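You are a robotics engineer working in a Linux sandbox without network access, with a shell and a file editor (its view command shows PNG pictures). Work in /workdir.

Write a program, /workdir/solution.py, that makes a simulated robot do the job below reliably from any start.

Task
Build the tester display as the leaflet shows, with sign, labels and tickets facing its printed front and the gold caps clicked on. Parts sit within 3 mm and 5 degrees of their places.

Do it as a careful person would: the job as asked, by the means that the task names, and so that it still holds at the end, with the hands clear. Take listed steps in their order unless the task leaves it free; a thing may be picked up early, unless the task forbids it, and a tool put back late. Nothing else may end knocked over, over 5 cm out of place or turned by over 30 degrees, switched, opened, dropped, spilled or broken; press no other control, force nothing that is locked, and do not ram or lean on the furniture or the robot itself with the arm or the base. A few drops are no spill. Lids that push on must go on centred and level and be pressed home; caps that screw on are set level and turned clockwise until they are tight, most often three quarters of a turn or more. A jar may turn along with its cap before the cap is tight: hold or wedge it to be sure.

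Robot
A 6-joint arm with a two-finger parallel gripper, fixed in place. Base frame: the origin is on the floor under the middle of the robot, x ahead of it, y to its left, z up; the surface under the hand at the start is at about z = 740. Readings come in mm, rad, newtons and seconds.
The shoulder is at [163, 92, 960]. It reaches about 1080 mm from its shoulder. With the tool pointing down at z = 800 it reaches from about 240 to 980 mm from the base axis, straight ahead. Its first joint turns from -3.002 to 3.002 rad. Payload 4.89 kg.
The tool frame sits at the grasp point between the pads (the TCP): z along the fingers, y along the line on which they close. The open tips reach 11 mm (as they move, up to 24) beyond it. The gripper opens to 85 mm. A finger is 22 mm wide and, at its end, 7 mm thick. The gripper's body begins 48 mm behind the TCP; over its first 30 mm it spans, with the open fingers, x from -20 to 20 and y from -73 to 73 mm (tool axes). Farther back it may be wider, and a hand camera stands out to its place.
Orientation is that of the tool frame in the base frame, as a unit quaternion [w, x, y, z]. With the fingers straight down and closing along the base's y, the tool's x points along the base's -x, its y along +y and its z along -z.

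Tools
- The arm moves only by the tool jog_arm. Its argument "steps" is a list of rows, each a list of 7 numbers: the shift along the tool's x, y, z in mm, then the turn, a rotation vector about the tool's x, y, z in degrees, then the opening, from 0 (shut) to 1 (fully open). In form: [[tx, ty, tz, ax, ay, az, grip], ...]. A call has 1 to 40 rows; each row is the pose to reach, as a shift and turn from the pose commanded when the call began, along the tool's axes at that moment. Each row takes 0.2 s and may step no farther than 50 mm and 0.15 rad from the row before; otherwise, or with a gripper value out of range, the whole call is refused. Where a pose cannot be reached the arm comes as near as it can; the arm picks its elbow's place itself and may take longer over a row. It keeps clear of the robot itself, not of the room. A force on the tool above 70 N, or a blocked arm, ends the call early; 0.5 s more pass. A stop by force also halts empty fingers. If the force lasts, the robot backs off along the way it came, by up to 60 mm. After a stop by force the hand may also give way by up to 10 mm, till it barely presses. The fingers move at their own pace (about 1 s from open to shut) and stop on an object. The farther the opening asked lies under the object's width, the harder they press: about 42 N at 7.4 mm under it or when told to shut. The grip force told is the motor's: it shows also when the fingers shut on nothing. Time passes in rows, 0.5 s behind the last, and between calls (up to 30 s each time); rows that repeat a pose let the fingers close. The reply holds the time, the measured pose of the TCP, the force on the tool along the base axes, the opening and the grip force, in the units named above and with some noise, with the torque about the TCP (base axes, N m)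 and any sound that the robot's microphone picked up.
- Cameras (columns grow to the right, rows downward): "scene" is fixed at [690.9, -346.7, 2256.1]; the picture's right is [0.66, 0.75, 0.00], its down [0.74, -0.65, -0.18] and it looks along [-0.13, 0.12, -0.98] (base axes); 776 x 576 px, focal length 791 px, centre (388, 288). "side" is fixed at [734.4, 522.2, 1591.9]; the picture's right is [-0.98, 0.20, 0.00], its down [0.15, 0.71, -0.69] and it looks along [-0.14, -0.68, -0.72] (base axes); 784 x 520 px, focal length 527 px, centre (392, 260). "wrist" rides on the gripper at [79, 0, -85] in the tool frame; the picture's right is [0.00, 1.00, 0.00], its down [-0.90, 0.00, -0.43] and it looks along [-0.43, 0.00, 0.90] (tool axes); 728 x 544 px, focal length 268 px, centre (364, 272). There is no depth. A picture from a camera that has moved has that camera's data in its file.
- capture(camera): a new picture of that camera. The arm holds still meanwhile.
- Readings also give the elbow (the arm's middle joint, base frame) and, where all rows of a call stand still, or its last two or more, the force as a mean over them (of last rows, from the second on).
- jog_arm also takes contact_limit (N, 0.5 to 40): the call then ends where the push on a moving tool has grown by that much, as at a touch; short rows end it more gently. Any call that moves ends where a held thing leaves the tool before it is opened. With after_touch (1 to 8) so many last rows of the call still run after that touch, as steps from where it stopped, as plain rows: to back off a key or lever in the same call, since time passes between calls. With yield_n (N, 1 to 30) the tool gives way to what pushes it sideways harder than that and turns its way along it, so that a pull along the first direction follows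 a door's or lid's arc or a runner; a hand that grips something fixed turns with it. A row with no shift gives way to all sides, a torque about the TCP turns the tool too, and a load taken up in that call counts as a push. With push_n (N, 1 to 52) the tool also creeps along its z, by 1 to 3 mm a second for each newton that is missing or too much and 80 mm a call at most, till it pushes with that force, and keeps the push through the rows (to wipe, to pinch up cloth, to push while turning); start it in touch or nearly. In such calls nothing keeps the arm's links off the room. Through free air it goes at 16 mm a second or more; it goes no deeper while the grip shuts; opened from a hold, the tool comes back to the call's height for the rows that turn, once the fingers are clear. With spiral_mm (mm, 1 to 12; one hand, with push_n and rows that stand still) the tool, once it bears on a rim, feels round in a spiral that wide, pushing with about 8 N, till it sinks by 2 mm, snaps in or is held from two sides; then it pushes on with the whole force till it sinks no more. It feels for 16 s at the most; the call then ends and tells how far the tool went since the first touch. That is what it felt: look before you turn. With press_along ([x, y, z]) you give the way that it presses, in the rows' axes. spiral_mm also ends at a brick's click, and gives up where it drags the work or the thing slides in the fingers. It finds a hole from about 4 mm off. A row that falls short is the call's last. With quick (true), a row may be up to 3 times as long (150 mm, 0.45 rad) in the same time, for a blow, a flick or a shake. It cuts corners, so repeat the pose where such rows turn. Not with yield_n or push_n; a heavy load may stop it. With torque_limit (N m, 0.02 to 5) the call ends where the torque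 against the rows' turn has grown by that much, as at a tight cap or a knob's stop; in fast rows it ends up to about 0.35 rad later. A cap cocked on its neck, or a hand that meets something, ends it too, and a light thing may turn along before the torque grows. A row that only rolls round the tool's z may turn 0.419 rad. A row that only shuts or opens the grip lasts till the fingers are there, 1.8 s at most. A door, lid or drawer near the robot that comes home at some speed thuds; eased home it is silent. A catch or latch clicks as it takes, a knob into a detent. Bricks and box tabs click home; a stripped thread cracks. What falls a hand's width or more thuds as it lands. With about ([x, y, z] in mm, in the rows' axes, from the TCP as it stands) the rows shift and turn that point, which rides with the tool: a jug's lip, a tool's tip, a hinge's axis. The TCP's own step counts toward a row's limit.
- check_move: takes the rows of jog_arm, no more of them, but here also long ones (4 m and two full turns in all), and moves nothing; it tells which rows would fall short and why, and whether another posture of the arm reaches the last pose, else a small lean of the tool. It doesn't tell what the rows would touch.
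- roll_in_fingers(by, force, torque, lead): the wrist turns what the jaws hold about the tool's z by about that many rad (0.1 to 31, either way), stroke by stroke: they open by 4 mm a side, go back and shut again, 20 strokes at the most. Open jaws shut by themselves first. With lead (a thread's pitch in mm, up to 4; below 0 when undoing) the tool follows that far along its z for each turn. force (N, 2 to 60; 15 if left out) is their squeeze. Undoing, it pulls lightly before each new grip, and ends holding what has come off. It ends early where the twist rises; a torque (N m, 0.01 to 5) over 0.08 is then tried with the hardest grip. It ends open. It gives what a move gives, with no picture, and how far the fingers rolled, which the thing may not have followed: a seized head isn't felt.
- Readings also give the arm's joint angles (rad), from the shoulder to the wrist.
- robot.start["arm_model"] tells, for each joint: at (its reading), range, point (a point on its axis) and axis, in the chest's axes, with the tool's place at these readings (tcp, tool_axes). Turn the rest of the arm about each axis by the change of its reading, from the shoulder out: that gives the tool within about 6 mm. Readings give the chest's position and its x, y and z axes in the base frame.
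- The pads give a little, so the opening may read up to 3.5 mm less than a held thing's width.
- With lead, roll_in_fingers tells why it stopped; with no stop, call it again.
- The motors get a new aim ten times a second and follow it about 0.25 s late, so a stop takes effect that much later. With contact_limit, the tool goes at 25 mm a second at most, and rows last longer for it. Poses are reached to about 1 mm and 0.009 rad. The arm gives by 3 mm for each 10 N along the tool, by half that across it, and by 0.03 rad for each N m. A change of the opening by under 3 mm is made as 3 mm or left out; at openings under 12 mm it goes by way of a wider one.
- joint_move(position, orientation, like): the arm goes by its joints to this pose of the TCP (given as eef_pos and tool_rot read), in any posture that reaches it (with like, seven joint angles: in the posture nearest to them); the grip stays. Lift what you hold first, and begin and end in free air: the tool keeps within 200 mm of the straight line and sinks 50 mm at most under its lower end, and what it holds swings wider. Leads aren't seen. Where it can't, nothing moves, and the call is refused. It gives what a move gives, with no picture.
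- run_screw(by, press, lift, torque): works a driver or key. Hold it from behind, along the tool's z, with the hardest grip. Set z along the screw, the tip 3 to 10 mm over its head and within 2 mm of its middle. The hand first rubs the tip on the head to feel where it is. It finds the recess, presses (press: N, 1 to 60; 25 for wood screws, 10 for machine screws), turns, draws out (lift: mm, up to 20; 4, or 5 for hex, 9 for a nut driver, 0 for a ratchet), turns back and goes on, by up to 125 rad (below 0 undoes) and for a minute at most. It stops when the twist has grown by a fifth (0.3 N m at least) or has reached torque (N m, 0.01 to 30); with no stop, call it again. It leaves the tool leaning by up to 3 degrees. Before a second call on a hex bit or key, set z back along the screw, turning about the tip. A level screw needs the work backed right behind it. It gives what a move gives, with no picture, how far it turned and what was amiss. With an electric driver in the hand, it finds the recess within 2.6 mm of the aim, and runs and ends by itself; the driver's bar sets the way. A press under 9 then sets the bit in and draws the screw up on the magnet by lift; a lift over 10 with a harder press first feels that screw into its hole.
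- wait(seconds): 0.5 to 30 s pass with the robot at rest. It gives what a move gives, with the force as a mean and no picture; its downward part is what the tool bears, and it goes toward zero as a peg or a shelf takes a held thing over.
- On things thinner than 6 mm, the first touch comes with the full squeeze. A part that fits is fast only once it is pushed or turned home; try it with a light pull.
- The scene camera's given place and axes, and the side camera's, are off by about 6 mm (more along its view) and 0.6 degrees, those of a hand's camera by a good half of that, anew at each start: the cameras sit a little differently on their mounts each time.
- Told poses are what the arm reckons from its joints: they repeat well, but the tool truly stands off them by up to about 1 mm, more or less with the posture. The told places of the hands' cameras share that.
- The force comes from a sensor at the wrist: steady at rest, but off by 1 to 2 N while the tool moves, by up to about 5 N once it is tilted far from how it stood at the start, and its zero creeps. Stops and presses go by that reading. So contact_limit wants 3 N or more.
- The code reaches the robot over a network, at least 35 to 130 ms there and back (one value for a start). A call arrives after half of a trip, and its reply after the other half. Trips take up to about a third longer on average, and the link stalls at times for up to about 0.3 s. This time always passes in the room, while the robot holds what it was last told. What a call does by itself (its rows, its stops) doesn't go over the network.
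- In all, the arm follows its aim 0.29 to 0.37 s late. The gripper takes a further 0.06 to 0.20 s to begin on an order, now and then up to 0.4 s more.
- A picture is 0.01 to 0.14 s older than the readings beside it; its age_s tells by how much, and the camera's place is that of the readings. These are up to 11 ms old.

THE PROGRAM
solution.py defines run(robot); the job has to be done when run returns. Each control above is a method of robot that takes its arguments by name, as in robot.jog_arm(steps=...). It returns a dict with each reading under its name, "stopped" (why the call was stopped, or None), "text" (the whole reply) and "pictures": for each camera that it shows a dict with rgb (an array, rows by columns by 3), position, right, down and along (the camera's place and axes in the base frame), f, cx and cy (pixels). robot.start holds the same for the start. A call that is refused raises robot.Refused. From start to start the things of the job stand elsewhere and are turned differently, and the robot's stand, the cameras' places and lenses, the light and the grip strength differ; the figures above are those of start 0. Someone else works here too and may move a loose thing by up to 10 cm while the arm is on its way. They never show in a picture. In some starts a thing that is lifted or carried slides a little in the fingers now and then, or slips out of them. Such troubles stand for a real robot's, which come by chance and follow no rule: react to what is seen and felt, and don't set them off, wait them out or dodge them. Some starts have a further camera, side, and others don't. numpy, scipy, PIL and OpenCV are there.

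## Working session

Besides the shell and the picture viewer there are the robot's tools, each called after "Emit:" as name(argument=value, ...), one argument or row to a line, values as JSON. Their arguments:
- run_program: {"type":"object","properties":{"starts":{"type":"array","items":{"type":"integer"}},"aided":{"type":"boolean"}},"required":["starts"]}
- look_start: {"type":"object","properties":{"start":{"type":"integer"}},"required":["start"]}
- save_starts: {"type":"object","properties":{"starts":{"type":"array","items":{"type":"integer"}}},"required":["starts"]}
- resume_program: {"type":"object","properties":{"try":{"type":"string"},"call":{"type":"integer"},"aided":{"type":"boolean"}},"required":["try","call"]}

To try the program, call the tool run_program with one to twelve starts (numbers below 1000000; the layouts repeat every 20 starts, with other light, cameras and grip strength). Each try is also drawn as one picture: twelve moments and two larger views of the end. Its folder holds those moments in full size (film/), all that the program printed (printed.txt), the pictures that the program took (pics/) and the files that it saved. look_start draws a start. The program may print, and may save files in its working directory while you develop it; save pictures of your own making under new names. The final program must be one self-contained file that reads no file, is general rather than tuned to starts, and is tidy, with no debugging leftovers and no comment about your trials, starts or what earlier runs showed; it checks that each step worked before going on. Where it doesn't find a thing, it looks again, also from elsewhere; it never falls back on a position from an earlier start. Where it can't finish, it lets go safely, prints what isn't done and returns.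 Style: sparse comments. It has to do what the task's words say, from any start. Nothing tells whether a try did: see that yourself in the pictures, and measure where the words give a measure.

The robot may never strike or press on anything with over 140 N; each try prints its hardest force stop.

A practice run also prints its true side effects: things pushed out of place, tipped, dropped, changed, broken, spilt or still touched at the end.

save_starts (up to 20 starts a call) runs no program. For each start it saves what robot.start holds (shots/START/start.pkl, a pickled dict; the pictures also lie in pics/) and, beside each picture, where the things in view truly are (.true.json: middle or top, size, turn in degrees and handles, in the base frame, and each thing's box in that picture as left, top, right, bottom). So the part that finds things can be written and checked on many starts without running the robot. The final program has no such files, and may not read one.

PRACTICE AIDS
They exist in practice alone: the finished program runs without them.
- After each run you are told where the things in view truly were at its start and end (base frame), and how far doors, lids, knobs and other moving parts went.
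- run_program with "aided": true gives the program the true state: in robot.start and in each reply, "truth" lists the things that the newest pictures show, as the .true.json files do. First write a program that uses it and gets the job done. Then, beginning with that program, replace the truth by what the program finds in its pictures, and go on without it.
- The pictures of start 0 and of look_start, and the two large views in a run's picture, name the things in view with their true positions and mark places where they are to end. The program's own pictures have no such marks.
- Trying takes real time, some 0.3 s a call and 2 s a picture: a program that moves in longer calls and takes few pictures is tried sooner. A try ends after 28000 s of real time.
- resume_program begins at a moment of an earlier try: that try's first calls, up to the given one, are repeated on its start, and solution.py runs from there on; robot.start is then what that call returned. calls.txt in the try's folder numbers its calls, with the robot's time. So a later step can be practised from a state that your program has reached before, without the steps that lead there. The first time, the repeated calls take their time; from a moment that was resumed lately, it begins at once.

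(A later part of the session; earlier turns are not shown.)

```bash
cd /workdir; cat dev/p3.py
```

```text
# ---------------------------------------------------------------- seeing

class View:
    """A picture with its camera. For the hand camera also the tool's pose and the hand's outline."""

    def __init__(self, picture):
        self.rgb = np.asarray(picture["rgb"], np.float32)
        axes = np.array([picture["right"], picture["down"], picture["along"]], float).T
        self.told = frame(Rotation.from_matrix(axes).as_matrix(), picture["position"])
        self.camera, self.tool, self.blockers = self.told, None, []
        self.focal = picture["f"]
        self.centre = np.array([picture["cx"], picture["cy"]]) - 0.5

    def project(self, points, camera=None):
        camera = self.camera if camera is None else camera
        local = (points - camera[:3, 3]) @ camera[:3, :3]
        return local[..., :2] / np.maximum(local[..., 2:], 1e-3) * self.focal + self.centre

    def shows(self, points, blockers=(), border=4):
        pixels = self.project(points)
        size = np.array(self.rgb.shape[1::-1])
        seen = ((pixels > border) & (pixels < size - border)).all(1)
        for solid in (*self.blockers, *blockers):
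            seen &= ~solid.hides(self.camera[:3, 3], points)
        return seen

    def covered(self, pixels, solids, distance=1500.0):
        """Which pixels look at one of the solids, within a distance."""
        rays = unit(np.c_[(pixels - self.centre) / self.focal, np.ones(len(pixels))])
        ends, hit = apply(self.camera, distance * rays), np.zeros(len(pixels), bool)
        for solid in solids:
            hit |= solid.hides(self.camera[:3, 3], ends)
        return hit

    def sample(self, pixels, image=None):
        image = self.rgb if image is None else image
        flat = np.clip(pixels, -9, 9999).astype(np.float32).reshape(len(pixels), -1, 2)
        values = cv2.remap(image, flat[..., 0], flat[..., 1], cv2.INTER_LINEAR,
                           borderMode=cv2.BORDER_REPLICATE)
        return values.reshape(pixels.shape[:-1] + image.shape[2:])

    def colours(self, points):
        return self.sample(self.project(points))


class Trace:
    """The picture's edges that lie across a shape's outline, within reach pixels of it."""
    STEP = 0.25

    def __init__(self, view, shape, pose, reach, blockers=(), floor=-np.inf):
        points, tangents = shape.outline(apply(inv(pose), view.camera[:3, 3]))
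        world = apply(pose, points)
        pixels = view.project(world)
        along = view.project(apply(pose, points + 0.1 * tangents)) - pixels
        depth = norm(world - view.camera[:3, 3], axis=1)
        keep = view.shows(world, blockers) & (world[:, 2] > floor)
        keep &= norm(along, axis=1) * depth / view.focal > 0.015
        self.view, self.points, self.pixels = view, points[keep], pixels[keep]
        along = unit(along[keep])
        self.normals = np.c_[along[:, 1], -along[:, 0]]
        self.offsets = np.arange(-np.ceil(reach) - 2, np.ceil(reach) + 2.01, self.STEP)
        self.peaks = self.where = np.zeros((0, len(self.offsets)))
        if not keep.any():
            return
        across = self.pixels[:, None] + self.offsets[:, None] * self.normals[:, None]
        profile = sum(view.sample(across + k * along[:, None]) for k in (-1, 0, 1)) / 3
        slope = gaussian_filter1d(profile, 0.6 / self.STEP, axis=1, order=1) / self.STEP
        slope = slope.mean(2) if shape.bright else np.sqrt((slope ** 2).mean(2))
        before, after = np.roll(slope, 1, 1), np.roll(slope, -1, 1)
        level = np.maximum(slope - 1.5, 0)
        self.peaks = np.where((slope > before) & (slope >= after), level / (level + 3), 0)
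        bend = np.minimum(before - 2 * slope + after, -1e-6)
        self.where = self.offsets + self.STEP * np.clip((before - after) / (2 * bend), -1, 1)

    def jacobian(self, pose, axes):
        """Pixels across each edge for one mm or degree of each of the six motions about axes."""
        moved = [axes @ twist(0.05 * e) @ inv(axes) @ pose for e in np.eye(6)]
        return np.stack([((self.view.project(apply(m, self.points)) - self.pixels)
                          * self.normals).sum(1) / 0.05 for m in moved], 1)

    def nearest(self, reach):
        """Offset and strength of the likeliest edge for each sample."""
        score = self.peaks * np.exp(-(self.offsets / reach) ** 2) * (np.abs(self.offsets) < 1.5 * reach)
        rows, best = np.arange(len(score)), score.argmax(1)
        return self.where[rows, best], self.peaks[rows, best] * (score[rows, best] > 0)


def vote(shape, pose, views, span, axes, **hidden):
    """The motion within span that lays most of the outline on edges."""
    span = np.array(span, float)
    rates = [Trace(view, shape, pose, 0, **hidden).jacobian(pose, axes) for view in views]
    if not sum(map(len, rates)):
        return np.zeros(6)
    typical = np.percentile(np.abs(np.vstack(rates)), 85, axis=0)
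    cell = max(0.7, (np.prod((2 * span * typical + 1)[span > 0]) / 12000) ** (1 / (span > 0).sum()))
    steps = [np.linspace(-s, s, 2 * int(np.ceil(s * t / cell)) + 1) for s, t in zip(span, typical)]
    grid = np.array(list(itertools.product(*steps)), np.float32)
    score = np.zeros(len(grid))
    for view, rate in zip(views, rates):
        if len(rate):
            trace = Trace(view, shape, pose, min(90, (np.abs(rate) @ span).max()), **hidden)
            spread = gaussian_filter1d(trace.peaks, cell / Trace.STEP, axis=1).astype(np.float32)
            for row in range(0, len(rate), 1 + len(rate) // 400):
                index = (grid @ rate[row] - trace.offsets[0]) / Trace.STEP + 0.5
                score += spread[row].take(index.astype(int), mode="clip")
    score *= 1 - 0.03 * norm(grid / np.maximum(span, 1e-6), axis=1)
    return grid[score.argmax()].astype(float)


def fit(shape, pose, views, span, loose, axes=None, **hidden):
    """Lays a shape on the pictures. Returns its pose and the share of its outline that is borne out.

    span is how far to search and loose how far to trust each of the six motions about axes.
    """
    own = axes is None
    axes = pose if own else axes
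    start, span, loose = pose, np.array(span, float), np.array(loose, float)
    motion = vote(shape, pose, views, span, axes, **hidden) if span.any() else np.zeros(6)
    stiffness = 1 / np.maximum(loose, 1e-4) ** 2
    share = 0.0
    for reach in (2.5, 2.0, 1.5, 1.2, 1.2):
        here = axes @ twist(motion)
        pose = here @ inv(axes) @ start
        traces = [Trace(view, shape, pose, 1.5 * reach, **hidden) for view in views]
        traces = [trace for trace in traces if len(trace.points)]
        if sum(len(trace.points) for trace in traces) < 12:
            return pose, 0.0
        rate = np.vstack([trace.jacobian(pose, here) for trace in traces])
        offset, strength = np.hstack([trace.nearest(reach) for trace in traces])
        step = np.zeros(6)
        for _ in range(4):
            miss = offset - rate @ step
            weight = strength ** 2 / (1 + (3 * miss / reach) ** 2)
            step = np.linalg.solve(rate.T * weight @ rate + np.diag(stiffness),
                                   rate.T * weight @ offset - stiffness * motion)
        motion = untwist(twist(motion) @ twist(step))
        share = np.mean((np.abs(offset - rate @ step) < 0.8) & (strength > 0.25))
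    return axes @ twist(motion) @ inv(axes) @ start, share


def coloured(rgb, colour):
    """How well white-balanced pixels match a colour, from 0 to 1."""
    hue, tolerance, low, high = COLOURS[colour]
    hsv = cv2.cvtColor(np.float32(rgb).reshape(len(rgb), -1, 3), cv2.COLOR_RGB2HSV).reshape(rgb.shape)
    match = np.clip((tolerance - np.abs(wrap(hsv[..., 0] - hue))) / 4 + 0.5, 0, 1)
    match *= np.clip(np.minimum(hsv[..., 1] - low, high + 0.02 - hsv[..., 1]) / 0.06 + 0.5, 0, 1)
    darkest, brightest = BRIGHTNESS.get(colour, (25, 999))
    return np.float32(match * (hsv[..., 2] > darkest) * (hsv[..., 2] < brightest))


def white_of(view):
    pixels = view.rgb[::4, ::4].reshape(-1, 3)
    level = pixels.min(1)
    low, high = np.percentile(level, [85, 96])
    return np.median(pixels[(level >= low) & (level <= high)], axis=0)


def plan_view(views, images, centre, half, cell):
    """Images laid onto the level plane through the frame centre; NaN where no view shows it."""
    x, y = grid_of(half, cell)
    points = apply(centre, np.stack([x, y, 0 * x], -1))
    total, count = np.zeros(x.shape), np.zeros(x.shape)
    for view, image in zip(views, images):
        seen = view.shows(points.reshape(-1, 3)).reshape(x.shape)
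        total += seen * view.sample(view.project(points), image)
        count += seen
    return np.float32(np.where(count > 0, total / np.maximum(count, 1), np.nan))


def matches(plan, pattern, centre, cell, angles, contrast):
    """For each angle the pose at which the pattern fits the plan best, the best first."""
    found = []
    middle = (np.array(plan.shape[::-1]) - 1) / 2
    pattern = np.float32((pattern - pattern.mean()) / pattern.std() / pattern.size)
    rows, columns = pattern.shape
    for angle in angles:
        turning = cv2.getRotationMatrix2D(tuple(middle), float(angle), 1)
        turned = cv2.warpAffine(plan, turning, plan.shape[::-1], borderMode=cv2.BORDER_REPLICATE)
        mean, square = (cv2.blur(a, (columns, rows), anchor=(0, 0))[:1 - rows, :1 - columns]
                        for a in (turned, turned ** 2))
        score = cv2.matchTemplate(turned, pattern, cv2.TM_CCORR)
        _, best, _, corner = cv2.minMaxLoc(score / np.sqrt(np.abs(square - mean ** 2) + contrast ** 2))
        offset = (corner + (np.array([columns, rows]) - 1) / 2 - middle) * cell
        found.append((best, centre @ turn(z=angle) @ shift(*offset)))
    return sorted(found, key=lambda match: -match[0])


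def find_mat(views, around):
    cell, centre = 8.0, shift(*around[:2], TABLE_Z + MAT_THICKNESS)
    masks = []
    for view in views:
        rgb = cv2.GaussianBlur(view.rgb * (235 / white_of(view)), (0, 0), 1.2)
        masks.append(coloured(rgb, "mat") * (np.abs(rgb[..., 2] - 140) < 60))
    plan = np.nan_to_num(plan_view(views, masks, centre, (1150, 1150), cell))
    x, y = grid_of(np.array(MAT_SIZE) / 2 + 50, cell)
    pattern = np.float32((np.abs(x) < MAT_SIZE[0] / 2) & (np.abs(y) < MAT_SIZE[1] / 2))
    score, pose = matches(plan, pattern, centre, cell, range(0, 180, 3), 0.3)[0]
    dbg("mat", score, untwist(pose))  #dbg
    return pose if score > 0.25 else None


def find_leaflet(views, mat):
    """The middle of the leaflet's foot, by its print, or None."""
    cell, centre = 4.0, mat @ shift(0, MAT_SIZE[1] / 2 + 130, -MAT_THICKNESS)
    greys = [view.rgb.max(2) + 5 for view in views]
    inks = [np.clip(0.85 - grey / cv2.morphologyEx(grey, cv2.MORPH_CLOSE, np.ones((7, 7))), 0, 0.3)
            for grey in greys]
    plan = np.sqrt(np.nan_to_num(plan_view(views, inks, centre, (900, 120), cell)))
    plan = np.pad(plan, ((50, 50), (0, 0)))
    x, y = grid_of((LEAFLET_WIDTH / 2 + 50, 70), cell)
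    pattern = np.float32(np.abs(x) < LEAFLET_WIDTH / 2) * ((np.abs(y) < 5) + 0.5 * (y > 35))
    score, pose = matches(plan, pattern, centre, cell, range(-20, 21), 0.05)[0]
    dbg("leaflet", score, untwist(inv(mat) @ pose))  #dbg
    return pose if score > 0.35 else None


def find_plate(shape, views, mat, foot, enough, blockers=()):
    cell, centre = 3.0, raised(mat, foot + shape.height)
    images = [cv2.GaussianBlur(view.rgb.mean(2), (0, 0), 0.8) for view in views]
    plan = plan_view(views, images, centre, (520, 520), cell)
    plan = np.nan_to_num(plan, nan=float(np.nanmedian(plan)))
    best = None, enough
    for _, pose in matches(plan, shape.drawing(cell), centre, cell, range(0, 360, 3), 12)[:4]:
        found = fit(shape, raised(pose, -shape.height), views, (9, 9, 0, 0, 0, 2.5),
                    (20, 20, 3, 0, 0, 5), blockers=blockers)
        dbg("plate", _, untwist(inv(mat) @ found[0]), found[1])  #dbg
        best = max(best, found, key=lambda f: f[1])
    return best[0]


def colour_peaks(kind, colour, views, mat):
    """Poses at which the kind's core shows the colour from all views, the best first."""
    cell, height = 3.0, RACK_FLOOR if kind.rack else 0.0
    x, y = grid_of(np.array(MAT_SIZE) / 2 + (40, 75), cell)
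    images = [cv2.GaussianBlur(coloured(cv2.GaussianBlur(view.rgb, (0, 0), 0.8), colour), (0, 0), 0.8)
              for view in views]
    total, count = np.zeros(x.shape), np.zeros(x.shape)
    core = kind.core
    floor = apply(mat, np.stack([x, y, 0 * x + height], -1))
    for view, image in zip(views, images):
        middle = floor + core[:, 2].mean() * UP
        steep = unit(view.camera[:3, 3] - middle)[..., 2] ** 2
        weight = steep * view.shows(middle.reshape(-1, 3)).reshape(x.shape)
        for point in core:
            total += weight * view.sample(view.project(floor + mat[:3, :3] @ point), image)
        count += weight * len(core)
    score = cv2.GaussianBlur(total / np.maximum(count, 0.3 * len(core)), (0, 0), 1)
    score -= cv2.GaussianBlur(score, (0, 0), 9, borderType=cv2.BORDER_REPLICATE)
    rows, columns = np.nonzero((score == maximum_filter(score, 11)) & (score > 0.12))
    peaks = sorted(zip(rows, columns), key=lambda peak: -score[peak])
    return [mat @ shift(x[peak], y[peak], height) for peak in peaks]


def colour_share(part, pose, views, blockers=()):
    """How much of a part's core shows its colour; 1 if none of that is in sight."""
    shares = []
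    for view in views if part.kind.core is not None else ():
        points = apply(pose, part.kind.core)
        points = points[view.shows(points, blockers)]
        if len(points) > 2:
            shares.append(sum(coloured(view.colours(points), colour) for colour in part.own_colours).mean())
    return np.mean(shares) if shares else 1.0


def evidence(view, colour, alike):
    """1 where a picture shows a colour, 0 where that may be one of the alike things or it is dark, else -1."""
    rgb = cv2.GaussianBlur(view.rgb, (0, 0), 0.7)
    image = coloured(rgb, "dark") - 1
    rows, columns = np.nonzero(coloured(rgb, colour) > 0.5)
    image[rows, columns] = ~view.covered(np.c_[columns, rows], alike + view.blockers)
    return cv2.morphologyEx(image, cv2.MORPH_CLOSE, np.ones((5, 5)))


def edge_field(view):
    """The direction of a picture's edges as cosine and sine of twice their angle, shorter where they are faint."""
    rgb = cv2.GaussianBlur(np.sqrt(view.rgb + 5), (0, 0), 0.7)
    dy, dx = np.gradient(rgb, axis=(0, 1))
    field = cv2.GaussianBlur(np.dstack([(dy ** 2 - dx ** 2).sum(2), -2 * (dx * dy).sum(2)]), (0, 0), 0.8)
    return cv2.GaussianBlur(field / (norm(field, axis=2, keepdims=True) + 0.15), (0, 0), 1.0)


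def blobs(shape, views, images, mat, hiding, floors, near):
    """The places just over the floors where the images show a colour from all sides, the likeliest first."""
    steps = np.arange(-520.0, 520, 5), np.arange(-220.0, 380, 5), np.arange(-7.0, 130, 5)
    grid = apply(mat, np.stack(np.meshgrid(*steps, indexing="ij"), -1))
    shown = np.array([view.sample(view.project(grid), image) for view, image in zip(views, images)])
    likely = (shown > 0.5).sum(0) > 1
    if not likely.any():
        return []
    heights = np.min([solid.distance(grid[likely]) for solid in floors], axis=0)
    share, shown = np.zeros(likely.shape, np.float32), shown[:, likely]
    seen = np.array([view.shows(grid[likely], hiding) for view in views]) * np.abs(shown)
    share[likely] = (seen * (shown > 0)).sum(0) / (seen.sum(0) + 0.4) * (heights < min(shape.height, 33))
    labels, _ = label(maximum_filter(share, 3) > 0.68)
    labels, weights, points = labels[share > 0.68], share[share > 0.68] ** 3, grid[share > 0.68]
    found = []
    for number in np.unique(labels):
        inside = labels == number
        middle = np.average(points[inside], axis=0, weights=weights[inside])
        size = min(weights[inside].sum() / shape.radius, 1.5)
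        found.append((size / (1 + norm((middle - near)[:2]) / 150), middle))
    dbg("blobs", [(worth, apply(inv(mat), middle).round()) for worth, middle in sorted(found, key=lambda blob: -blob[0])[:4]])  #dbg
    return [middle for _, middle in sorted(found, key=lambda blob: -blob[0])]


class Likeness:
    """Scores many poses of a part at once, by the colours and edges that some views show around a point."""

    def __init__(self, part, views, alike, things, around):
        self.shape, self.views, self.around = part.kind.shape, views, around
        self.rng = np.random.default_rng(0)
        points, self.normals = self.shape.patches(150, self.rng)
        self.paint = np.zeros(len(points), int)
        for colour, solid in part.kind.prints:
            self.paint[solid.distance(points) < 0] = part.colours.index(colour)
        edges = self.rng.permutation(self.shape.edges)[:70]
        self.points, self.edges = points - self.shape.middle, edges - np.r_[self.shape.middle, np.zeros(9)]
        self.images, self.fields = [], []
        for view in views:
            pixels = np.indices(view.rgb.shape[:2])[::-1, 2::4, 2::4]
            hidden = view.covered(pixels.reshape(2, -1).T, things + view.blockers,
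                                  norm(view.camera[:3, 3] - around) - 0.3 * self.shape.radius)
            hidden = cv2.resize(np.float32(hidden).reshape(pixels.shape[1:]), view.rgb.shape[1::-1])[..., None]
            hidden[[0, -1]] = hidden[:, [0, -1]] = 1
            image = np.dstack([evidence(view, colour, alike[colour]) for colour in part.colours])
            image = cv2.GaussianBlur(image, (0, 0), 1.2).reshape(image.shape)
            self.images.append(image * (1 - hidden * (image < 0)))
            self.images[-1][[0, -1]] = self.images[-1][:, [0, -1]] = 0
            self.fields.append(edge_field(view) * (1 - hidden))

    def colours(self, turns, places):
        """About the share of its silhouette that lies on its colours, less the share that lies on others."""
        world, total = self.points @ turns.swapaxes(1, 2) + places[:, None], 0
        for view, image in zip(self.views, self.images):
            square = np.maximum(unit(view.camera[:3, 3] - self.around) @ turns @ self.normals.T, 0)
            total += (square * view.sample(view.project(world), image)[:, np.arange(len(self.paint)), self.paint]).mean(1)
        return 4 * total / len(self.views)

    def outline(self, turns, places):
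        world, total = self.edges[:, :3] @ turns.swapaxes(1, 2) + places[:, None], 0
        further = world + self.edges[:, 3:6] @ turns.swapaxes(1, 2)
        for view, field in zip(self.views, self.fields):
            sight = unit(view.camera[:3, 3] - self.around) @ turns
            facing = np.maximum(sight @ self.edges[:, 6:9].T, sight @ self.edges[:, 9:].T) > 0
            pixels = view.project(world)
            dx, dy = np.moveaxis(unit(view.project(further) - pixels), 2, 0)
            cosine, sine = np.moveaxis(view.sample(pixels, field), 2, 0)
            total += (facing * (cosine * (dx ** 2 - dy ** 2) + 2 * sine * dx * dy - 0.4)).mean(1)
        return total / len(self.views)

    def whole(self, turns, places):
        return self.colours(turns, places) + self.outline(turns, places)

    def climb(self, score, poses, sizes, tipping, tries=10):
        """Improves poses by random changes of shrinking sizes. Returns them with their scores, the best first."""
        turns, places = poses[:, :3, :3], poses[:, :3, 3]
        for size in sizes:
            change = self.rng.normal(0, size, (len(turns), tries, 6)) * (np.arange(tries) > 0)[:, None]
            change = change.reshape(-1, 6) * (tipping, tipping, 1, 1, 1, 1)
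            turns = Rotation.from_rotvec(0.45 * change[:, :3]).as_matrix() @ turns.repeat(tries, 0)
            places = places.repeat(tries, 0) + (3 + 0.2 * self.shape.radius) * change[:, 3:]
            scores = score(turns, places).reshape(-1, tries)
            best = tries * np.arange(len(scores)) + scores.argmax(1)
            turns, places, scores = turns[best], places[best], scores.max(1)
        order = np.argsort(-scores)
        return np.array(list(map(frame, turns[order], places[order]))), scores[order]

    def likely_poses(self, twins, tipping, count=120):
        """A few unlike poses that suit the views: level ones or, with tipping, any."""
        turns = Rotation.random(count, random_state=self.rng)
        if not tipping:
            turns = Rotation.from_rotvec(self.rng.uniform(-np.pi, np.pi, (count, 1)) * UP)
            turns *= Rotation.create_group("O")[np.arange(count) % 24]
        places = self.around + self.rng.normal(0, 0.25 * self.shape.radius, (count, 3))
        poses = np.array(list(map(frame, turns.as_matrix(), places)))
        poses, _ = self.climb(self.colours, poses, np.geomspace(1, 0.1, 14), tipping)
        twins = shift(*-self.shape.middle) @ twins @ shift(*self.shape.middle)
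        poses = poses[:count // 2].repeat(2, 0) @ twins[np.arange(count) % len(twins)]
        poses, _ = self.climb(self.whole, poses, np.geomspace(0.4, 0.08, 7), tipping)
        poses, scores = self.climb(self.whole, poses[:count // 4], np.geomspace(0.15, 0.01, 14), tipping)
        found = []
        for pose in poses[scores > max(0.75 * scores[0], 0.1)]:
            apart = [self.shape.distance(apply(inv(other) @ pose, self.points)).max() for other in found]
            if len(found) < max(2, 5 / len(twins)) and min(apart, default=99) > 1 + self.shape.radius / 25:
                found.append(pose @ shift(*-self.shape.middle))
                dbg("  likely", tipping, self.whole(pose[None, :3, :3], pose[None, :3, 3]), tilt(pose), pose[:3, 3], level=2)  #dbg
        return found


def marks(part, pose, views, blockers=()):
    """Above zero if a part's groove or print shows where the pose has it, below if it doesn't."""
    if part.kind is POST:
        points, normal = spots([10], (-6, 0, 6), POST_TOP - np.arange(10, GROOVE - 8, 3)), (1, 0, 0)
    elif part.kind is POT:
        points, normal = spots(np.linspace(-10, 10, 30), np.linspace(-10, 10, 30), [36]), UP
    elif part.kind is TICKET:
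        points, normal = spots(np.linspace(-14, 14, 50), [-1.5], np.linspace(16, 21, 8)), (0, -1, 0)
    elif part.kind is SIGN:
        points, normal = spots(np.linspace(-70, 70, 70), [-1.5], np.linspace(25, 70, 22)), (0, -1, 0)
    else:
        return 0.0
    points, found = apply(pose, points), []
    for view in views:
        sight = view.camera[:3, 3] - points.mean(0)
        square = unit(sight) @ pose[:3, :3] @ normal
        seen = view.shows(points, blockers)
        if square > 0.3 and seen.mean() > (0.5 if part.kind in (SIGN, TICKET) else 0.999):
            rgb = view.colours(points[seen])
            if part.kind is POST:
                one, middle, other = rgb.reshape(3, -1).mean(1)
                contrast = np.log((one + other + 2) / (2 * middle + 2))
            else:
                contrast = np.ptp(np.percentile(rgb.min(1) / (rgb.max(1) + 5), [25, 95]))
            found.append((square / norm(sight), contrast))
    return max(found)[1] - 0.13 if found else 0.0


def label_turn(pose, views, blockers=()):
    """By how much a tester's label is turned off the front of pose."""
    angles = np.arange(-180.0, 180.0)
    out = np.c_[np.sin(np.radians(angles)), -np.cos(np.radians(angles)), 0 * angles]
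    points = apply(pose, 15 * out[:, None] + LABEL_HEIGHTS[:, None] * UP)
    evidence, looked, rise = np.zeros((3, 360))
    for view in views:
        sight = apply(inv(pose), view.camera[:3, 3]) - 15 * out - 37 * UP
        square = (unit(sight) * out).sum(1)
        seen = view.shows(points.reshape(-1, 3), blockers).reshape(360, -1)
        good = (square > np.maximum(0.1, 0.35 * norm(unit(sight)[:, :2], axis=1))) & (seen.sum(1) >= 6)
        if good.any():
            rgb = view.colours(points)
            pale = rgb.min(2) / np.maximum(rgb.max(2), 1)
            level = np.nanpercentile(np.where(seen, pale, np.nan)[good], 65, axis=1)
            evidence[good] += np.clip((level - 0.68) / 0.15, -1, 1)
            looked += good
            slope = gaussian_filter1d(pale, 1.5, axis=0, order=1, mode="wrap")
            rise += good * (slope * seen).mean(1) * square / norm(sight, axis=1)
    window = np.abs(wrap(angles[:, None] - angles)) < LABEL_HALF_ANGLE
    rough = np.argmax(window @ (evidence - 0.02 * gaussian_filter1d(np.float64(looked > 0), 30, mode="wrap")))
    if (window[rough] & (evidence > 0)).sum() < 15:
        return angles[rough] if evidence[np.abs(angles) < 35].sum() < -15 else 0.0
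    near = angles[rough] + np.arange(-14, 14.1, 0.25)
    left, right = (np.interp(near + s * LABEL_HALF_ANGLE, angles, rise, period=360) for s in (-1, 1))
    return wrap(near[gaussian_filter1d(left - right, 6).argmax()])


def lettering_turn(part, pose, view):
    """By how much the word on a pot's lid is turned, or None if it doesn't show."""
    x, y = grid_of((18, 18), 0.3)
    points = apply(pose, np.stack([x, y, 0 * x + part.kind.shape.height], -1))
    inside = np.hypot(x, y) < 17
    if not view.shows(points[inside]).all():
        return None
    rgb = view.colours(points)
    pale = cv2.GaussianBlur(rgb.min(2) / (rgb.max(2) + 5), (0, 0), 0.8)
    pale = cv2.morphologyEx(pale, cv2.MORPH_TOPHAT, np.ones((19, 19)))[inside]
    ground, peak = np.percentile(pale, [50, 99])
    if peak - ground < 0.08:
        return None
    ink = (pale - ground) / (peak - ground) - 0.3
    where, ink = np.c_[x[inside], y[inside]][ink > 0], ink[ink > 0]
    spread = np.cov(where.T, aweights=ink)
    rough = np.degrees(np.arctan2(2 * spread[0, 1], spread[0, 0] - spread[1, 1]) / 2)

    def rows(angle):
        heights = where @ (-np.sin(np.radians(angle)), np.cos(np.radians(angle)))
        return np.histogram(heights, 240, (-12, 12), weights=ink)[0]

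    angle = max(rough + np.arange(-12, 12, 0.5), key=lambda a: norm(gaussian_filter1d(rows(a), 4, order=1)))
    slope = gaussian_filter1d(rows(angle), 4, order=1)
    low, high = slope.argmax(), slope.argmin()
    above, below = rows(angle)[high + 9:high + 35].sum(), rows(angle)[max(0, low - 35):max(0, low - 9)].sum()
    dbg("lettering", rough, angle, above, below, peak - ground, level=2)  #dbg
    # The green pot's word has a descender, the other two have ascenders.
    return wrap(angle + 180 * ((above > below) == (part.colour == "green")))


def calibrate(views, poses, base):
    """The hand camera's true place against its told one, and the base's pose, from views of it."""
    found = []
    for view, pose in zip(views, poses):
        trace = Trace(view, BASE, pose, 2)
        offset, strength = trace.nearest(1.3)
        good = strength > 0.3
        found.append((trace.points[good], trace.normals[good],
                      (trace.pixels + offset[:, None] * trace.normals)[good]))

    def unpack(x):
        return twist(x[:6]), base @ standing(x[6:9], x[9])

    def misses(x):
        error, pose = unpack(x)
        return np.concatenate([((view.project(apply(pose, points), view.told @ error) - pixels)
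                                * normals).sum(1) for view, (points, normals, pixels) in zip(views, found)])

    rough = least_squares(misses, np.zeros(10))
    fine = least_squares(misses, rough.x, loss="cauchy", f_scale=0.4)
    return unpack(fine.x)
```

```bash
cd /workdir; cat dev/p4.py
```

```text
# ---------------------------------------------------------------- the arm

FULL_OPENING = 85.0
# The elbow's stretch (1 is straight), the first and the last joint's angles, and balls round the wrist.
Posture = collections.namedtuple("Posture", "stretch swing roll balls")


def tip_reach(opening):
    """How far the finger tips stand beyond the TCP."""
    return 24.3 - 0.94 * (57.15 - np.sqrt(57.15 ** 2 - (opening / 2 - 4.9) ** 2))


def finger_solids(opening):
    inner, tip = opening / 2, tip_reach(opening)
    solids = [Solid((-20, -42, -100), (20, 42, -48))]
    for s in (-1, 1):
        solids += [Solid((-11, s * inner, tip - 38), (11, s * (inner + 7), tip)),
                   Solid((-8, s * inner, tip - 42), (8, s * (inner + 13), tip - 6)),
                   Solid((-14, s * inner, -45), (14, s * (inner + 30), tip - 41)),
                   Solid((-20, s * inner / 2, -60), (20, s * (inner + 8), -36)),
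                   Solid((-14, s * 30, -84), (14, s * (62 + opening / 8), tip - 62))]
    return solids


@functools.lru_cache(None)
def hand_points(opening):
    solids = finger_solids(opening) + [Solid((-55, -15, -120), (-32, 15, -83)),
                                       Solid((35, -15, -125), (97, 15, -83))]
    return np.vstack([s.surface(7) for s in solids] + [drum(38, -200, -100).surface(12)])


def yaw_and_swing(tool):
    """A tool's turn about the vertical, and its lean as a rotation vector after that turn."""
    down = tool[:3, :3] @ pointing_down()[:3, :3].T
    _, _, z, w = Rotation.from_matrix(down).as_quat()
    yaw = np.degrees(2 * np.arctan2(z, w))
    return yaw, untwist(turn(z=-yaw) @ frame(down))[3:]


def between(a, b, step, angle_step, spins=0):
    """Tool poses from a to b that start and end gently, with so many full turns added to the yaw."""
    (yaw, swing), (last_yaw, last_swing) = yaw_and_swing(a), yaw_and_swing(b)
    turning, leaning, way = wrap(last_yaw - yaw) + 360 * spins, last_swing - swing, b[:3, 3] - a[:3, 3]
    count = int(np.ceil(1.6 * max(norm(way) / step, (abs(turning) + norm(leaning)) / angle_step) + 1e-3))
    return [standing(a[:3, 3] + t * way, yaw + t * turning) @ turn(*swing + t * leaning) @ pointing_down()
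            for t in (1 - np.cos(np.pi * np.arange(1, count + 1) / count)) / 2]


def way_out(tool):
    """Upward, but not against either finger."""
    return unit(UP - tool[:3, 1] * tool[2, 1])


class Arm:
    """Moves the tool, keeps track of the commanded pose, and knows what the arm reaches."""

    def __init__(self, robot):
        self.robot, self.snapped, self.barred = robot, False, []
        self.read(robot.start)
        self.aim, self.opening = self.pose, FULL_OPENING
        model = robot.start["arm_model"]
        point, axis, tcp = np.array(model["point"]), np.array(model["axis"]), np.array(model["tcp"])
        self.shoulder = point[0] + robot.start["chest position"]
        self.upper = norm(np.cross(point[3] - point[1], axis[1]))
        self.fore = norm(np.cross(point[4] - point[3], axis[1]))
        self.length = (tcp - point[5]) @ axis[6]
        self.wrist = abs((tcp - point[4]) @ axis[5])
        self.offset = (tcp - self.length * axis[6] - point[0]) @ axis[1]
        self.roll_limit = np.degrees(model["range"][6][1]) - 10

    def read(self, reply):
        self.reply = reply
        w, x, y, z = reply["tool_rot"]
        self.pose = frame(Rotation.from_quat([x, y, z, w]).as_matrix(), reply["eef_pos"])
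        self.width = reply["width"]
        self.snapped |= "snap" in str(reply.get("heard"))

    def posture(self, pose):
        along = pose[:3, 2]
        centre = pose[:3, 3] - self.length * along
        out = centre - self.shoulder
        swing = np.arctan2(out[1], out[0]) - np.arcsin(min(1, self.offset / norm(out[:2])))
        side = np.array([-np.sin(swing), np.cos(swing), 0])
        back = unit(np.cross(side, along))
        roll = np.degrees(np.arctan2(np.cross(back, pose[:3, 0]) @ along, back @ pose[:3, 0]))
        joint = centre + self.wrist * back
        span = joint - self.offset * side - self.shoulder
        cosine = (norm(span) ** 2 + self.fore ** 2 - self.upper ** 2) / (2 * norm(span) * self.fore)
        elbow = turn(*side * np.degrees(np.arccos(min(1, cosine))))[:3, :3] @ -unit(span)
        end = joint - self.offset * side
        balls = [centre - 20 * along, centre + 50 * back, joint + 20 * back, (joint + end) / 2, end,
                 end - 20 * side, end + 70 * elbow, end + 140 * elbow]
        return Posture(norm(span) / (self.upper + self.fore), np.degrees(swing), roll, np.array(balls))

    def reaches(self, pose, slack=0.0):
        stretch, swing, roll, balls = self.posture(pose)
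        return (0.24 - slack < stretch < 0.992 + slack / 3 and abs(roll) < self.roll_limit + 400 * slack
                and swing > -103 - 200 * slack and all(slack or norm(balls[2] - ball) > 50 for ball in self.barred))

    def sweep(self, a, b, step=44.0, angle_step=7.5):
        """Poses from a to b, turning the way that the last joint allows."""
        short = between(a, b, step, angle_step)
        rolls = np.array([self.posture(pose).roll for pose in [a] + short])
        spins = int(np.round((np.unwrap(rolls, period=360)[-1] - rolls[-1]) / 360))
        return between(a, b, step, angle_step, spins) if spins else short

    def jog(self, poses, **options):
        """One call. Returns why it stopped, or None."""
        start = self.aim
        rows = [[*map(float, untwist(inv(start) @ pose)), self.opening / FULL_OPENING] for pose in poses]
        try:
            self.read(self.robot.jog_arm(steps=rows, **options))
        except self.robot.Refused as refusal:
            raise Trouble(f"a move was refused ({refusal})") from refusal
        stopped = self.reply["stopped"]
        way = unit(poses[-1][:3, 3] - start[:3, 3])
        if stopped and "row's line" in stopped and np.allclose(start[:3, :3], poses[-1][:3, :3]):
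            self.aim = shift(*way * (way @ (self.pose[:3, 3] - start[:3, 3]))) @ start
        elif stopped:
            self.aim = self.pose
        else:
            self.aim = poses[-1]
        dbg("  jog", len(rows), options, untwist(inv(self.aim) @ self.pose), self.reply["force"], self.width, self.reply["grip_force"], stopped and stopped[:90], self.reply.get("heard", ""), level=2)  #dbg
        return stopped

    def follow(self, poses):
        """Goes through poses in free air."""
        while poses:
            count = 1
            while count < min(len(poses), 40) and norm(untwist(inv(self.aim) @ poses[count])[3:]) < 170:
                count += 1
            stopped = self.jog(poses[:count])
            if stopped:
                raise Trouble(f"a move stopped ({stopped})")
            short = untwist(inv(self.aim) @ self.pose)
            if norm(short[:3]) > 12 or norm(short[3:]) > 6:
                self.aim = self.pose
                self.barred.append(self.posture(poses[-1]).balls[2])
                raise NoWay("a move fell short")
            poses = poses[count:]
        error = untwist(inv(self.aim) @ self.pose)
        self.aim = self.aim @ twist(error * np.where(np.abs(error) > (1, 1, 1, 0.5, 0.5, 0.5), 1, 0.25))

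    def glide(self, pose, step=25.0):
        self.follow(self.sweep(self.aim, pose, step))

    def settle(self, pose, tolerance=0.45):
        """Goes to a pose close by and trims what the joints' friction leaves."""
        self.glide(pose)
        for _ in range(3):
            error = (pose[:3, 3] - self.pose[:3, 3]) * (1, 1, 0)
            if norm(error) < tolerance:
                break
            self.jog([shift(*0.7 * error) @ self.aim])

    def advance(self, way, limit, step=5.0):
        """Shifts by way until the force has grown by limit. Tells whether it did."""
        count = int(np.clip(np.ceil(norm(way) / step), 1, 40))
        stopped = self.jog([shift(*way * (i + 1) / count) @ self.aim for i in range(count)],
                           contact_limit=limit)
        if stopped and "force" not in stopped:
            raise Trouble(f"a move stopped ({stopped})")
        return bool(stopped)

    def press(self, force, way=np.zeros(3)):
        """Pushes down with a force while it shifts by way, and comes up again."""
        self.jog([shift(*way * i / 12) @ self.aim for i in range(1, 13)], push_n=force,
                 press_along=[float(-c) for c in self.aim[2, :3]])
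        self.jog(between(self.aim, raised(self.aim, 20 + 0.6 * force), 15, 5))
        self.aim = self.pose

    def grip(self, opening):
        self.opening = float(np.clip(opening, 0, FULL_OPENING))
        self.jog([self.aim])

    def holds(self):
        self.jog([self.aim] * 4)
        return self.width > 1.2 and self.reply["grip_force"] > 2.5
```

```bash
cd /workdir; cat dev/p5.py
```

```text
# ---------------------------------------------------------------- the bench

TALLEST = 235.0
WRIST_RADIUS = 52.0
SIGHT = np.array([[79.0, 0.0, -85.0], [-0.17, 0.0, 0.985]])


def gap(points, solids, enough):
    """The least distance from the points to the solids, as far as it is under enough."""
    low, high = points.min(0) - enough, points.max(0) + enough
    for solid in solids:
        extent = np.abs(solid.pose[:3, :3]) @ solid.half
        if (solid.pose[:3, 3] + extent > low).all() and (solid.pose[:3, 3] - extent < high).all():
            enough = min(enough, solid.distance(points).min())
    return enough


class Bench:
    """Knows what stands where, and takes the hand and its camera from place to place in between."""

    def __init__(self, robot):
        self.robot, self.arm = robot, Arm(robot)
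        self.parts = leaflet()
        self.mat = self.base = self.leaflet = None
        self.surveyed, self.asides = False, itertools.cycle((70, -50, 130))
        self.held = self.hold = None
        self.error, self.balance, self.mounts = np.eye(4), None, []
        self.rng = np.random.default_rng(0)

    def part_of(self, kind):
        return next(part for part in self.parts if part.kind is kind)

    def standing_about(self, *but):
        return [p for p in self.parts if p.pose is not None and p is not self.held and p not in but]

    def things(self, *but):
        solids = [solid for part in self.standing_about(*but) for solid in part.solids()]
        return solids + ([] if self.base is None or BASE in but else [BASE.solids[0].at(self.base)])

    def racks(self):
        return [block(*p.kind.rack[:2], -RACK_FLOOR, p.kind.rack[2] - RACK_FLOOR).at(p.home)
                for p in self.parts if p.home is not None]

    def floors(self):
        return [MAT.solids[0].at(self.mat), block(3000, 3000, -99, -MAT_THICKNESS).at(self.mat)]

    def grounds(self):
        return self.floors() + [BASE.solids[0].at(self.base)]

    def cloths(self):
        return [block(300, 500, -MAT_THICKNESS, 25, s * (MAT_SIZE[0] / 2 + 160)).at(self.mat) for s in (-1, 1)]

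    def room(self):
        """The wall and the leaning leaflet behind the mat, the cloths beside it, and the robot's stand."""
        foot, width = shift(0, MAT_SIZE[1] / 2 + 30, -MAT_THICKNESS), 1800
        if self.leaflet is not None:
            foot, width = inv(self.mat) @ self.leaflet @ shift(y=-12), LEAFLET_WIDTH + 100
        solids = [block(width, 200, 0, 380, 0, 100).at(foot @ turn(x=-27)),
                  block(3000, 200, -99, 1500, 0, WALL_Y + 100)]
        if not self.surveyed:
            solids.append(block(MAT_SIZE[0] + 40, MAT_SIZE[1] + 40, 0, TALLEST))
        stand = [drum(200, -999, -110).at(shift(*self.arm.shoulder)), drum(120, -110, 90).at(shift(*self.arm.shoulder))]
        return [solid.at(self.mat) for solid in solids] + self.cloths() + stand

    def obstacles(self, *but):
        return self.room() + self.racks() + self.things(*but)

    def clearance(self, pose, opening, solids, enough, laden=False):
        points = hand_points(round(opening))
        if laden and self.held:
            points = np.vstack([points, apply(self.hold, self.held.kind.shape.skin)])
        wrist = gap(self.arm.posture(pose).balls, solids, enough + WRIST_RADIUS) - WRIST_RADIUS
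        return gap(apply(pose, points), solids, wrist) if wrist > 0 else wrist

    def within_reach(self, pose):
        inward = unit((self.arm.shoulder - pose[:3, 3]) * (1, 1, 0))
        for _ in range(60):
            if self.arm.posture(pose).stretch > 0.965:
                pose = shift(*10 * inward) @ pose
        return pose

    def routes(self, start, goal):
        """Ways from start to goal: straight, over the top, by the front, and then any way round."""
        yield [goal]
        top = max(start[2, 3], goal[2, 3])
        forward = -self.mat[:3, 1]
        options = itertools.product((0, 30, 70, 120, 180, 250, 330), (0, 50, 90, 150), (0, 50, 150))
        for rise, out, back in sorted(options, key=sum):
            ends = shift(*out * forward) @ start, shift(*back * forward) @ goal
            above = [self.within_reach(raised(pose, top + rise - pose[2, 3])) for pose in ends]
            yield [ends[0], *above, ends[1], goal]
        rng = np.random.default_rng(0)
        for size in np.linspace(60, 260, 300):
            ends = [raised(pose, rng.choice((0, 25, 60))) for pose in (start, goal)]
            vias = [self.within_reach(shift(*size * rng.uniform((-1, -1, 0), 1)) @ pose) for pose in ends]
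            yield [ends[0], *vias, ends[1], goal]

    def travel(self, goal):
        arm, start = self.arm, self.arm.aim
        solids = self.obstacles() + self.floors()
        opening = arm.width if self.held else max(arm.width, arm.opening)
        ends = [(pose[:3, 3], self.clearance(pose, opening, solids, 18, True)) for pose in (start, goal)]
        rooms = {}

        def free(pose, widening):
            key = pose.round(2).tobytes()
            if key not in rooms:
                reached = arm.reaches(pose, 0.01) or norm((pose - start)[:3, 3]) < 40
                rooms[key] = self.clearance(pose, opening, solids, 20, True) if reached else -np.inf
            return rooms[key] >= min(18, *(room - 1.5 + widening * norm(pose[:3, 3] - end)
                                           for end, room in ends))

        for widening, count in ((0.12, 85), (0.04, 85), (0.04, None), (0.0, None)):
            for route in itertools.islice(self.routes(start, goal), count):
                if all(free(pose, widening) for pose in route):
                    poses = [pose for a, b in zip([start] + route, route)
                             if not np.allclose(a, b, atol=1e-3) for pose in arm.sweep(a, b)]
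                    if all(free(pose, widening) for pose in poses):
                        dbg(" travel", widening, count, len(poses), untwist(inv(self.mat) @ goal)[:3], [e[1] for e in ends], level=2)  #dbg
                        return arm.follow(poses)
        raise NoWay("there is no free way for the hand")

    def vantage(self, point, distance, yaw=0.0, lean=0.0):
        """A tool pose from which the camera sees a point well, or None."""
        solids = self.obstacles() + self.floors()
        pose = frame((self.mat @ pointing_down(yaw, lean))[:3, :3])
        pose = shift(*point - apply(pose, SIGHT[0] + distance * SIGHT[1])) @ pose
        for rise in range(0, 200, 20):
            tried = self.within_reach(raised(pose, rise))
            if self.arm.reaches(tried) and self.clearance(tried, self.arm.width, solids, 25, True) >= 22:
                return tried
        return None

    def look(self):
        view = View(self.robot.capture(camera="wrist")["pictures"]["wrist"])
        if self.balance is None:
            white = white_of(view)
            self.balance = white.mean() / white
        view.rgb *= self.balance
        self.mounts.append(untwist(inv(self.arm.pose) @ view.told))
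        view.tool = view.told @ inv(twist(np.median(self.mounts, axis=0)))
        view.camera = view.told @ self.error
        view.blockers = [solid.at(view.tool, 0.3) for solid in finger_solids(self.arm.width + 1.2)]
        dbg_view(view)  #dbg
        return view

    def look_from(self, stations):
        views = []
        for station in stations:
            pose = self.vantage(*station)
            if pose is not None:
                with contextlib.suppress(NoWay):
                    self.travel(pose)
                    views.append(self.look())
        return views

    def overview(self, aside=0):
        side = 1 if apply(inv(self.mat), self.arm.aim[:3, 3])[0] > 0 else -1
        there = [(apply(self.mat, (side * x, aside - 40, 0)), 410) for x in (330, 110, -110, -330)]
        back = [(apply(self.mat, (side * x, aside - 30, 0)), 450, 0, 25) for x in (-270, 0, 270)]
        return self.look_from(there + back)

    def look_round(self, point, distance):
        turns = (-90, 30), (0, 30), (0, -10), (90, 30), (160, 20)
        return self.look_from([(point, distance, *turning) for turning in turns])


class Surveyor(Bench):
    """Finds the mat, the base and the parts, and the hand camera's true place."""

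    def find_mat(self):
        for _ in range(4):
            picture = self.robot.capture(camera="scene")["pictures"]["scene"]
            self.mat = find_mat([View(picture)], self.arm.pose[:3, 3])
            if self.mat is not None:
                if self.mat[:3, 1] @ (self.mat[:3, 3] - self.arm.shoulder) < 0:
                    self.mat = self.mat @ turn(z=180)
                return
            inward = unit((self.arm.shoulder - self.arm.aim[:3, 3]) * (1, 1, 0))
            self.arm.glide(shift(*40 * inward + 50 * UP) @ self.arm.aim)
        raise Trouble("the mat isn't to be seen")

    def find_base(self, views):
        """The base's rough pose; views gains closer ones."""
        for _ in range(2):
            base = find_plate(BASE, views, self.mat, BASE_THICKNESS, 0.25)
            middle = (self.mat if base is None else base)[:3, 3]
            views += self.look_from([(middle, 340, 90), (middle, 340, -90)])
            if base is not None:
                return standing(middle, heading(base))
        raise Trouble("the base isn't to be seen")

    def calibrate(self, views, span):
        fits = [fit(BASE, self.base, [view], (span, span, 0.7 * span, 0, 0, span / 8), (20, 20, 9, 1, 1, 2),
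                    blockers=self.things(BASE)) for view in views]
        good = [(view, pose) for view, (pose, share) in zip(views, fits) if share > 0.5]
        dbg("calibration shares", [share for _, share in fits])  #dbg
        if len(good) < 3:
            raise Trouble("the base isn't seen well enough")
        self.error, self.base = calibrate(*zip(*good), self.base)
        dbg("calibration", untwist(self.error), untwist(self.base))  #dbg
        self.mat[2, 3] = self.base[2, 3] - BASE_THICKNESS
        for view in views:
            view.camera = view.told @ self.error

    def survey(self):
        self.surveyed, self.base = False, None
        for part in self.parts:
            part.pose = part.home = None
        self.find_mat()
        views = self.overview()
        self.base = self.find_base(views)
        self.calibrate(views, 12)
        self.mat, _ = fit(MAT, self.mat, views, (40, 40, 0, 0, 0, 4), (50, 50, 0, 0, 0, 5),
                          blockers=self.things())
        self.leaflet = find_leaflet(views, self.mat)
        order = (SHELF, POST, SIGN, TESTER, SUPPORT, POT, CAP, TICKET, CUP)
        for part in sorted(self.parts, key=lambda p: order.index(p.kind)):
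            pose, score = self.locate(part, views)
            part.pose = pose if score > 0.42 else None
        self.surveyed = all(part.pose is not None for part in self.parts if part.kind is POST)
        middle = self.base[:3, 3]
        views += self.look_from([(middle, 200, -90), (middle, 230, 0, 25), (middle, 190, 0, -10),
                                 (middle, 200, 90), (middle, 220, 170, -15)])
        self.calibrate(views, 3)
        for part in self.standing_about():
            part.pose = self.facing(part, self.refit(part, part.pose, views, 2)[0], views)
            if part.kind.rack:
                part.home = standing(part.pose[:3, 3], heading(part.pose))
        self.find_missing(views)
        self.surveyed = True

    def survey_again(self):
        """Looks whether the base and the loose parts are still where they were, and finds them if not."""
        views = self.overview()
        try:
            self.follow_base(views)
        except Trouble:
            self.move_base(self.find_base(views))
            self.follow_base(views, 6)
        for part in self.standing_about():
            if not part.done:
                pose, score = self.rate(part, part.pose, views, 3)
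                dbg("again", part.name, score, level=1 + (score > 0.7))  #dbg
                if score < 0.55 or norm((pose - part.pose)[:3, 3]) > 3:
                    part.lose()
        self.find_missing(views)

    def find_missing(self, views):
        for part in self.parts:
            if part.pose is None:
                part.pose = self.search(part, views)
        if any(part.pose is None for part in self.parts):
            views = views + self.overview(next(self.asides))
            for part in self.parts:
                if part.pose is None:
                    part.pose = self.search(part, views)

    def move_base(self, base):
        for part in self.parts:
            if part.done:
                part.pose = base @ inv(self.base) @ part.pose
        self.base = base

    def follow_base(self, views, span=3):
        hiding = self.held.solids() if self.held else []
        base, share = fit(BASE, self.base, views, (span, span, 0, 0, 0, span / 6), (5, 5, 1, 0, 0, 1),
                          blockers=self.things(BASE) + hiding)
        dbg("base", untwist(inv(self.base) @ base), share, level=1 + (share > 0.8))  #dbg
        if share < 0.5:
            raise Trouble("the base isn't where it was")
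        self.move_base(base)

    def refit(self, part, pose, views, span):
        """A loose part's pose and the share of its outline that is borne out."""
        kind, askew = part.kind, tilt(pose) > 3
        yaw = 0 if kind.round and tilt(pose) < 8 else 10
        loose = np.array([30, 30, 0.6, 0, 0, yaw])
        if len(views) > 2 and askew:
            loose[2:5] = 4, 8, 8
        elif len(views) > 2 and kind is SIGN:
            loose[3] = 3
        racked = kind.rack and tilt(pose) < 8
        axes = standing(apply(pose, kind.shape.middle * (tilt(pose) > 20)), heading(pose))
        pose, share = fit(kind.shape, pose, views, (span, span, 0, 0, 0, min(span, yaw, 6)), loose, axes,
                          blockers=self.things(part) + ([] if racked else self.racks()),
                          floor=self.mat[2, 3] + kind.rack[2] + 1 if racked else -np.inf)
        return self.rested(part, pose), share

    def rested(self, part, pose):
        """The pose of a fallen part, put right on the surface that it lies on."""
        if tilt(pose) < 20:
            return pose
        shape, up = part.kind.shape, pose[2, :3]
        if norm(up - up.round()) * shape.radius < 1.5 and not part.kind.round:
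            pose = pose @ shift(*shape.middle) @ turn(*np.degrees(np.cross(up.round(), up))) @ shift(*-shape.middle)
        air = gap(apply(pose, shape.skin), self.grounds(), 9)
        return raised(pose, -air * (abs(air) < 2))

    def rate(self, part, guess, views, span):
        pose, share = self.refit(part, guess, views, span)
        return pose, share * min(1.0, 0.4 + colour_share(part, pose, views, self.things(part)))

    def guesses(self, part, views):
        """Poses in which a part may be standing on the mat or in its rack."""
        kind, others = part.kind, self.things(part)
        if kind is SHELF:
            levels = (0, BASE_THICKNESS) if self.surveyed else (0,)
            return [find_plate(kind.shape, views, self.mat, level, 0.0, others) for level in levels]
        poses = [pose for pose in colour_peaks(kind, part.colour, views, self.mat)
                 if gap(apply(pose, [(0, 0, 12)]), others, 9) > 6][:8]
        if kind is SIGN:
            poses += [pose @ shift(y=-2) @ turn(x=-3) for pose in poses]
        if kind is POT:
            for pose in list(poses):
                on_mat = apply(inv(self.mat), pose[:3, 3])
                over = np.abs(on_mat[:2]) - np.array(MAT_SIZE) / 2
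                if over.max() > -5:
                    out = np.sign(on_mat) * np.r_[over == over.max(), 0]
                    poses.append(pose @ shift(*-5 * out - 4 * UP) @ turn(*14 * np.cross(UP, out)))
                    poses.append(raised(pose, -MAT_THICKNESS))
        return poses

    def locate(self, part, views):
        """The pose of a part that stands upright, and how well the views bear it out."""
        pose, score = None, 0.0
        for guess in self.guesses(part, views):
            if guess is not None and score < 0.85:
                pose, score = max((pose, score), self.rate(part, guess, views, 9), key=lambda f: f[1])
        dbg("located", part.name, None if pose is None else untwist(inv(self.mat) @ pose), score)  #dbg
        return None if pose is None else self.facing(part, pose, views), score

    def alike(self, part):
        """For each of a part's colours the other things that may show it."""
        table = [(3000, 1000, -10, -9, 0, s * (MAT_SIZE[1] / 2 + 498)) for s in (-1, 1)]
        table += [(1000, 3000, -10, -9, s * (MAT_SIZE[0] / 2 + 498)) for s in (-1, 1)]
        small = self.things(part, BASE, self.part_of(SHELF))
        others = {"white": self.things(part) + [block(*piece).at(self.mat) for piece in table],
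                  "wood": small + self.racks(), "gold": small + self.cloths()}
        return {colour: [solid.at(np.eye(4), 1) for solid in others.get(colour, small)]
                for colour in part.colours}

    def scrutinise(self, part, views, around):
        """The pose of a part that lies in any way around a point, and how well close views bear it out."""
        kind, about, best = part.kind, self.things(part) + self.racks(), (0.0, None, 0.0)
        likeness = Likeness(part, views, self.alike(part), about, around)
        twins = np.array([kind.twin(*twin) for twin in kind.twins])
        swing = 180 / kind.shape.radius
        span = np.array([1.5, 1.5, 1.5 + kind.shape.height / 40, swing, swing, 0 if kind.round else 2])
        guesses = [(pose, tipping) for tipping in (0, 1) for pose in likeness.likely_poses(twins, tipping)]
        for (pose, tipping), twin in itertools.product(guesses, twins):
            pose = pose @ twin
            pose, share = fit(kind.shape, pose, views, span, 2 * span, pose @ shift(*kind.shape.middle),
                              blockers=about)
            skin = apply(pose, kind.shape.skin)
            colours = likeness.colours(pose[None, :3, :3], apply(pose, [kind.shape.middle]))[0]
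            worth = share + colours / 2 + np.clip(marks(part, pose, views, about), -0.1, 0.1) - 0.04 * tipping
            dbg("  fit", tilt(pose), share, colours, worth, gap(skin, about + self.floors(), 9), level=2)  #dbg
            if gap(skin, about + self.floors(), 9) < 4 and gap(skin, self.floors(), 0) > -3 and worth > best[0]:
                best = worth, pose, share * min(1.0, 0.5 + 1.5 * colours)
        _, pose, share = best
        if pose is None:
            return None, 0.0
        if tilt(pose) < 3:
            pose = standing(pose[:3, 3], heading(pose))
        dbg("searched", part.name, apply(inv(self.mat) @ pose, kind.shape.middle), tilt(pose), share)  #dbg
        return self.rested(part, self.facing(part, pose, views)), share

    def look_closely(self, part, point):
        views, part.doubted = self.look_round(point, 150 + part.kind.shape.radius), True
        dbg_state(self, "searched " + part.name, middle=point, close=len(views))  #dbg
        return self.scrutinise(part, views, point) if len(views) > 1 else (None, 0.0)

    def whereabouts(self, part, views):
        """Places at which a part's colour shows in views from afar, the likeliest first."""
        alike = self.alike(part)
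        hiding = self.grounds() + self.room()
        hiding += [solid.at(np.eye(4), 2) for solid in self.things(part, BASE) + self.racks()]
        floors = self.grounds() + self.racks() + [s for p in self.standing_about() if p.kind is SHELF for s in p.solids()]
        images = [np.max([evidence(view, colour, alike[colour]) for colour in part.own_colours], axis=0)
                  for view in views]
        near = self.base[:3, 3] if part.last_seen is None else part.last_seen
        return blobs(part.kind.shape, views, images, self.mat, hiding, floors, near)

    def search(self, part, views):
        """The pose of a part that may stand or lie anywhere, or None."""
        upright, score = self.locate(part, views)
        places = self.whereabouts(part, views)[:3]
        if score > 0.42:
            part.pose = upright
            places.insert(0, apply(upright, part.kind.shape.middle))
        if part.last_seen is not None:
            places.append(np.r_[part.last_seen[:2], self.base[2, 3]])
        best = (upright, score - 0.15)
        for i, place in enumerate(places):
            if all(norm(place - other) > 0.6 * part.kind.shape.radius for other in places[:i]):
                best = max(best, self.look_closely(part, place), key=lambda found: found[1])
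                if best[1] > 0.65:
                    break
        return best[0] if best[1] > 0.5 else None

    def facing(self, part, pose, views):
        """A part's pose, turned as its groove or its print shows."""
        kind, others = part.kind, self.things(part)
        if kind is TESTER and tilt(pose) < 20:
            return pose @ turn(z=label_turn(pose, views, others))
        if kind is POT and tilt(pose) < 20:
            for view in sorted(views, key=lambda v: norm(v.camera[:3, 3] - pose[:3, 3])):
                angle = lettering_turn(part, pose, view)
                if angle is not None:
                    return pose @ turn(z=angle)
        if kind.round:
            return pose
        near = [view for view in views if kind is POST or norm(view.camera[:3, 3] - pose[:3, 3]) < 260]
        front, back = (marks(part, pose @ turn(z=spin), near, others) for spin in (0, 180))
        dbg("marks", part.name, front, back, level=1 + (front > back - 0.02))  #dbg
        return pose @ turn(z=180) if back > front + 0.09 else pose
```

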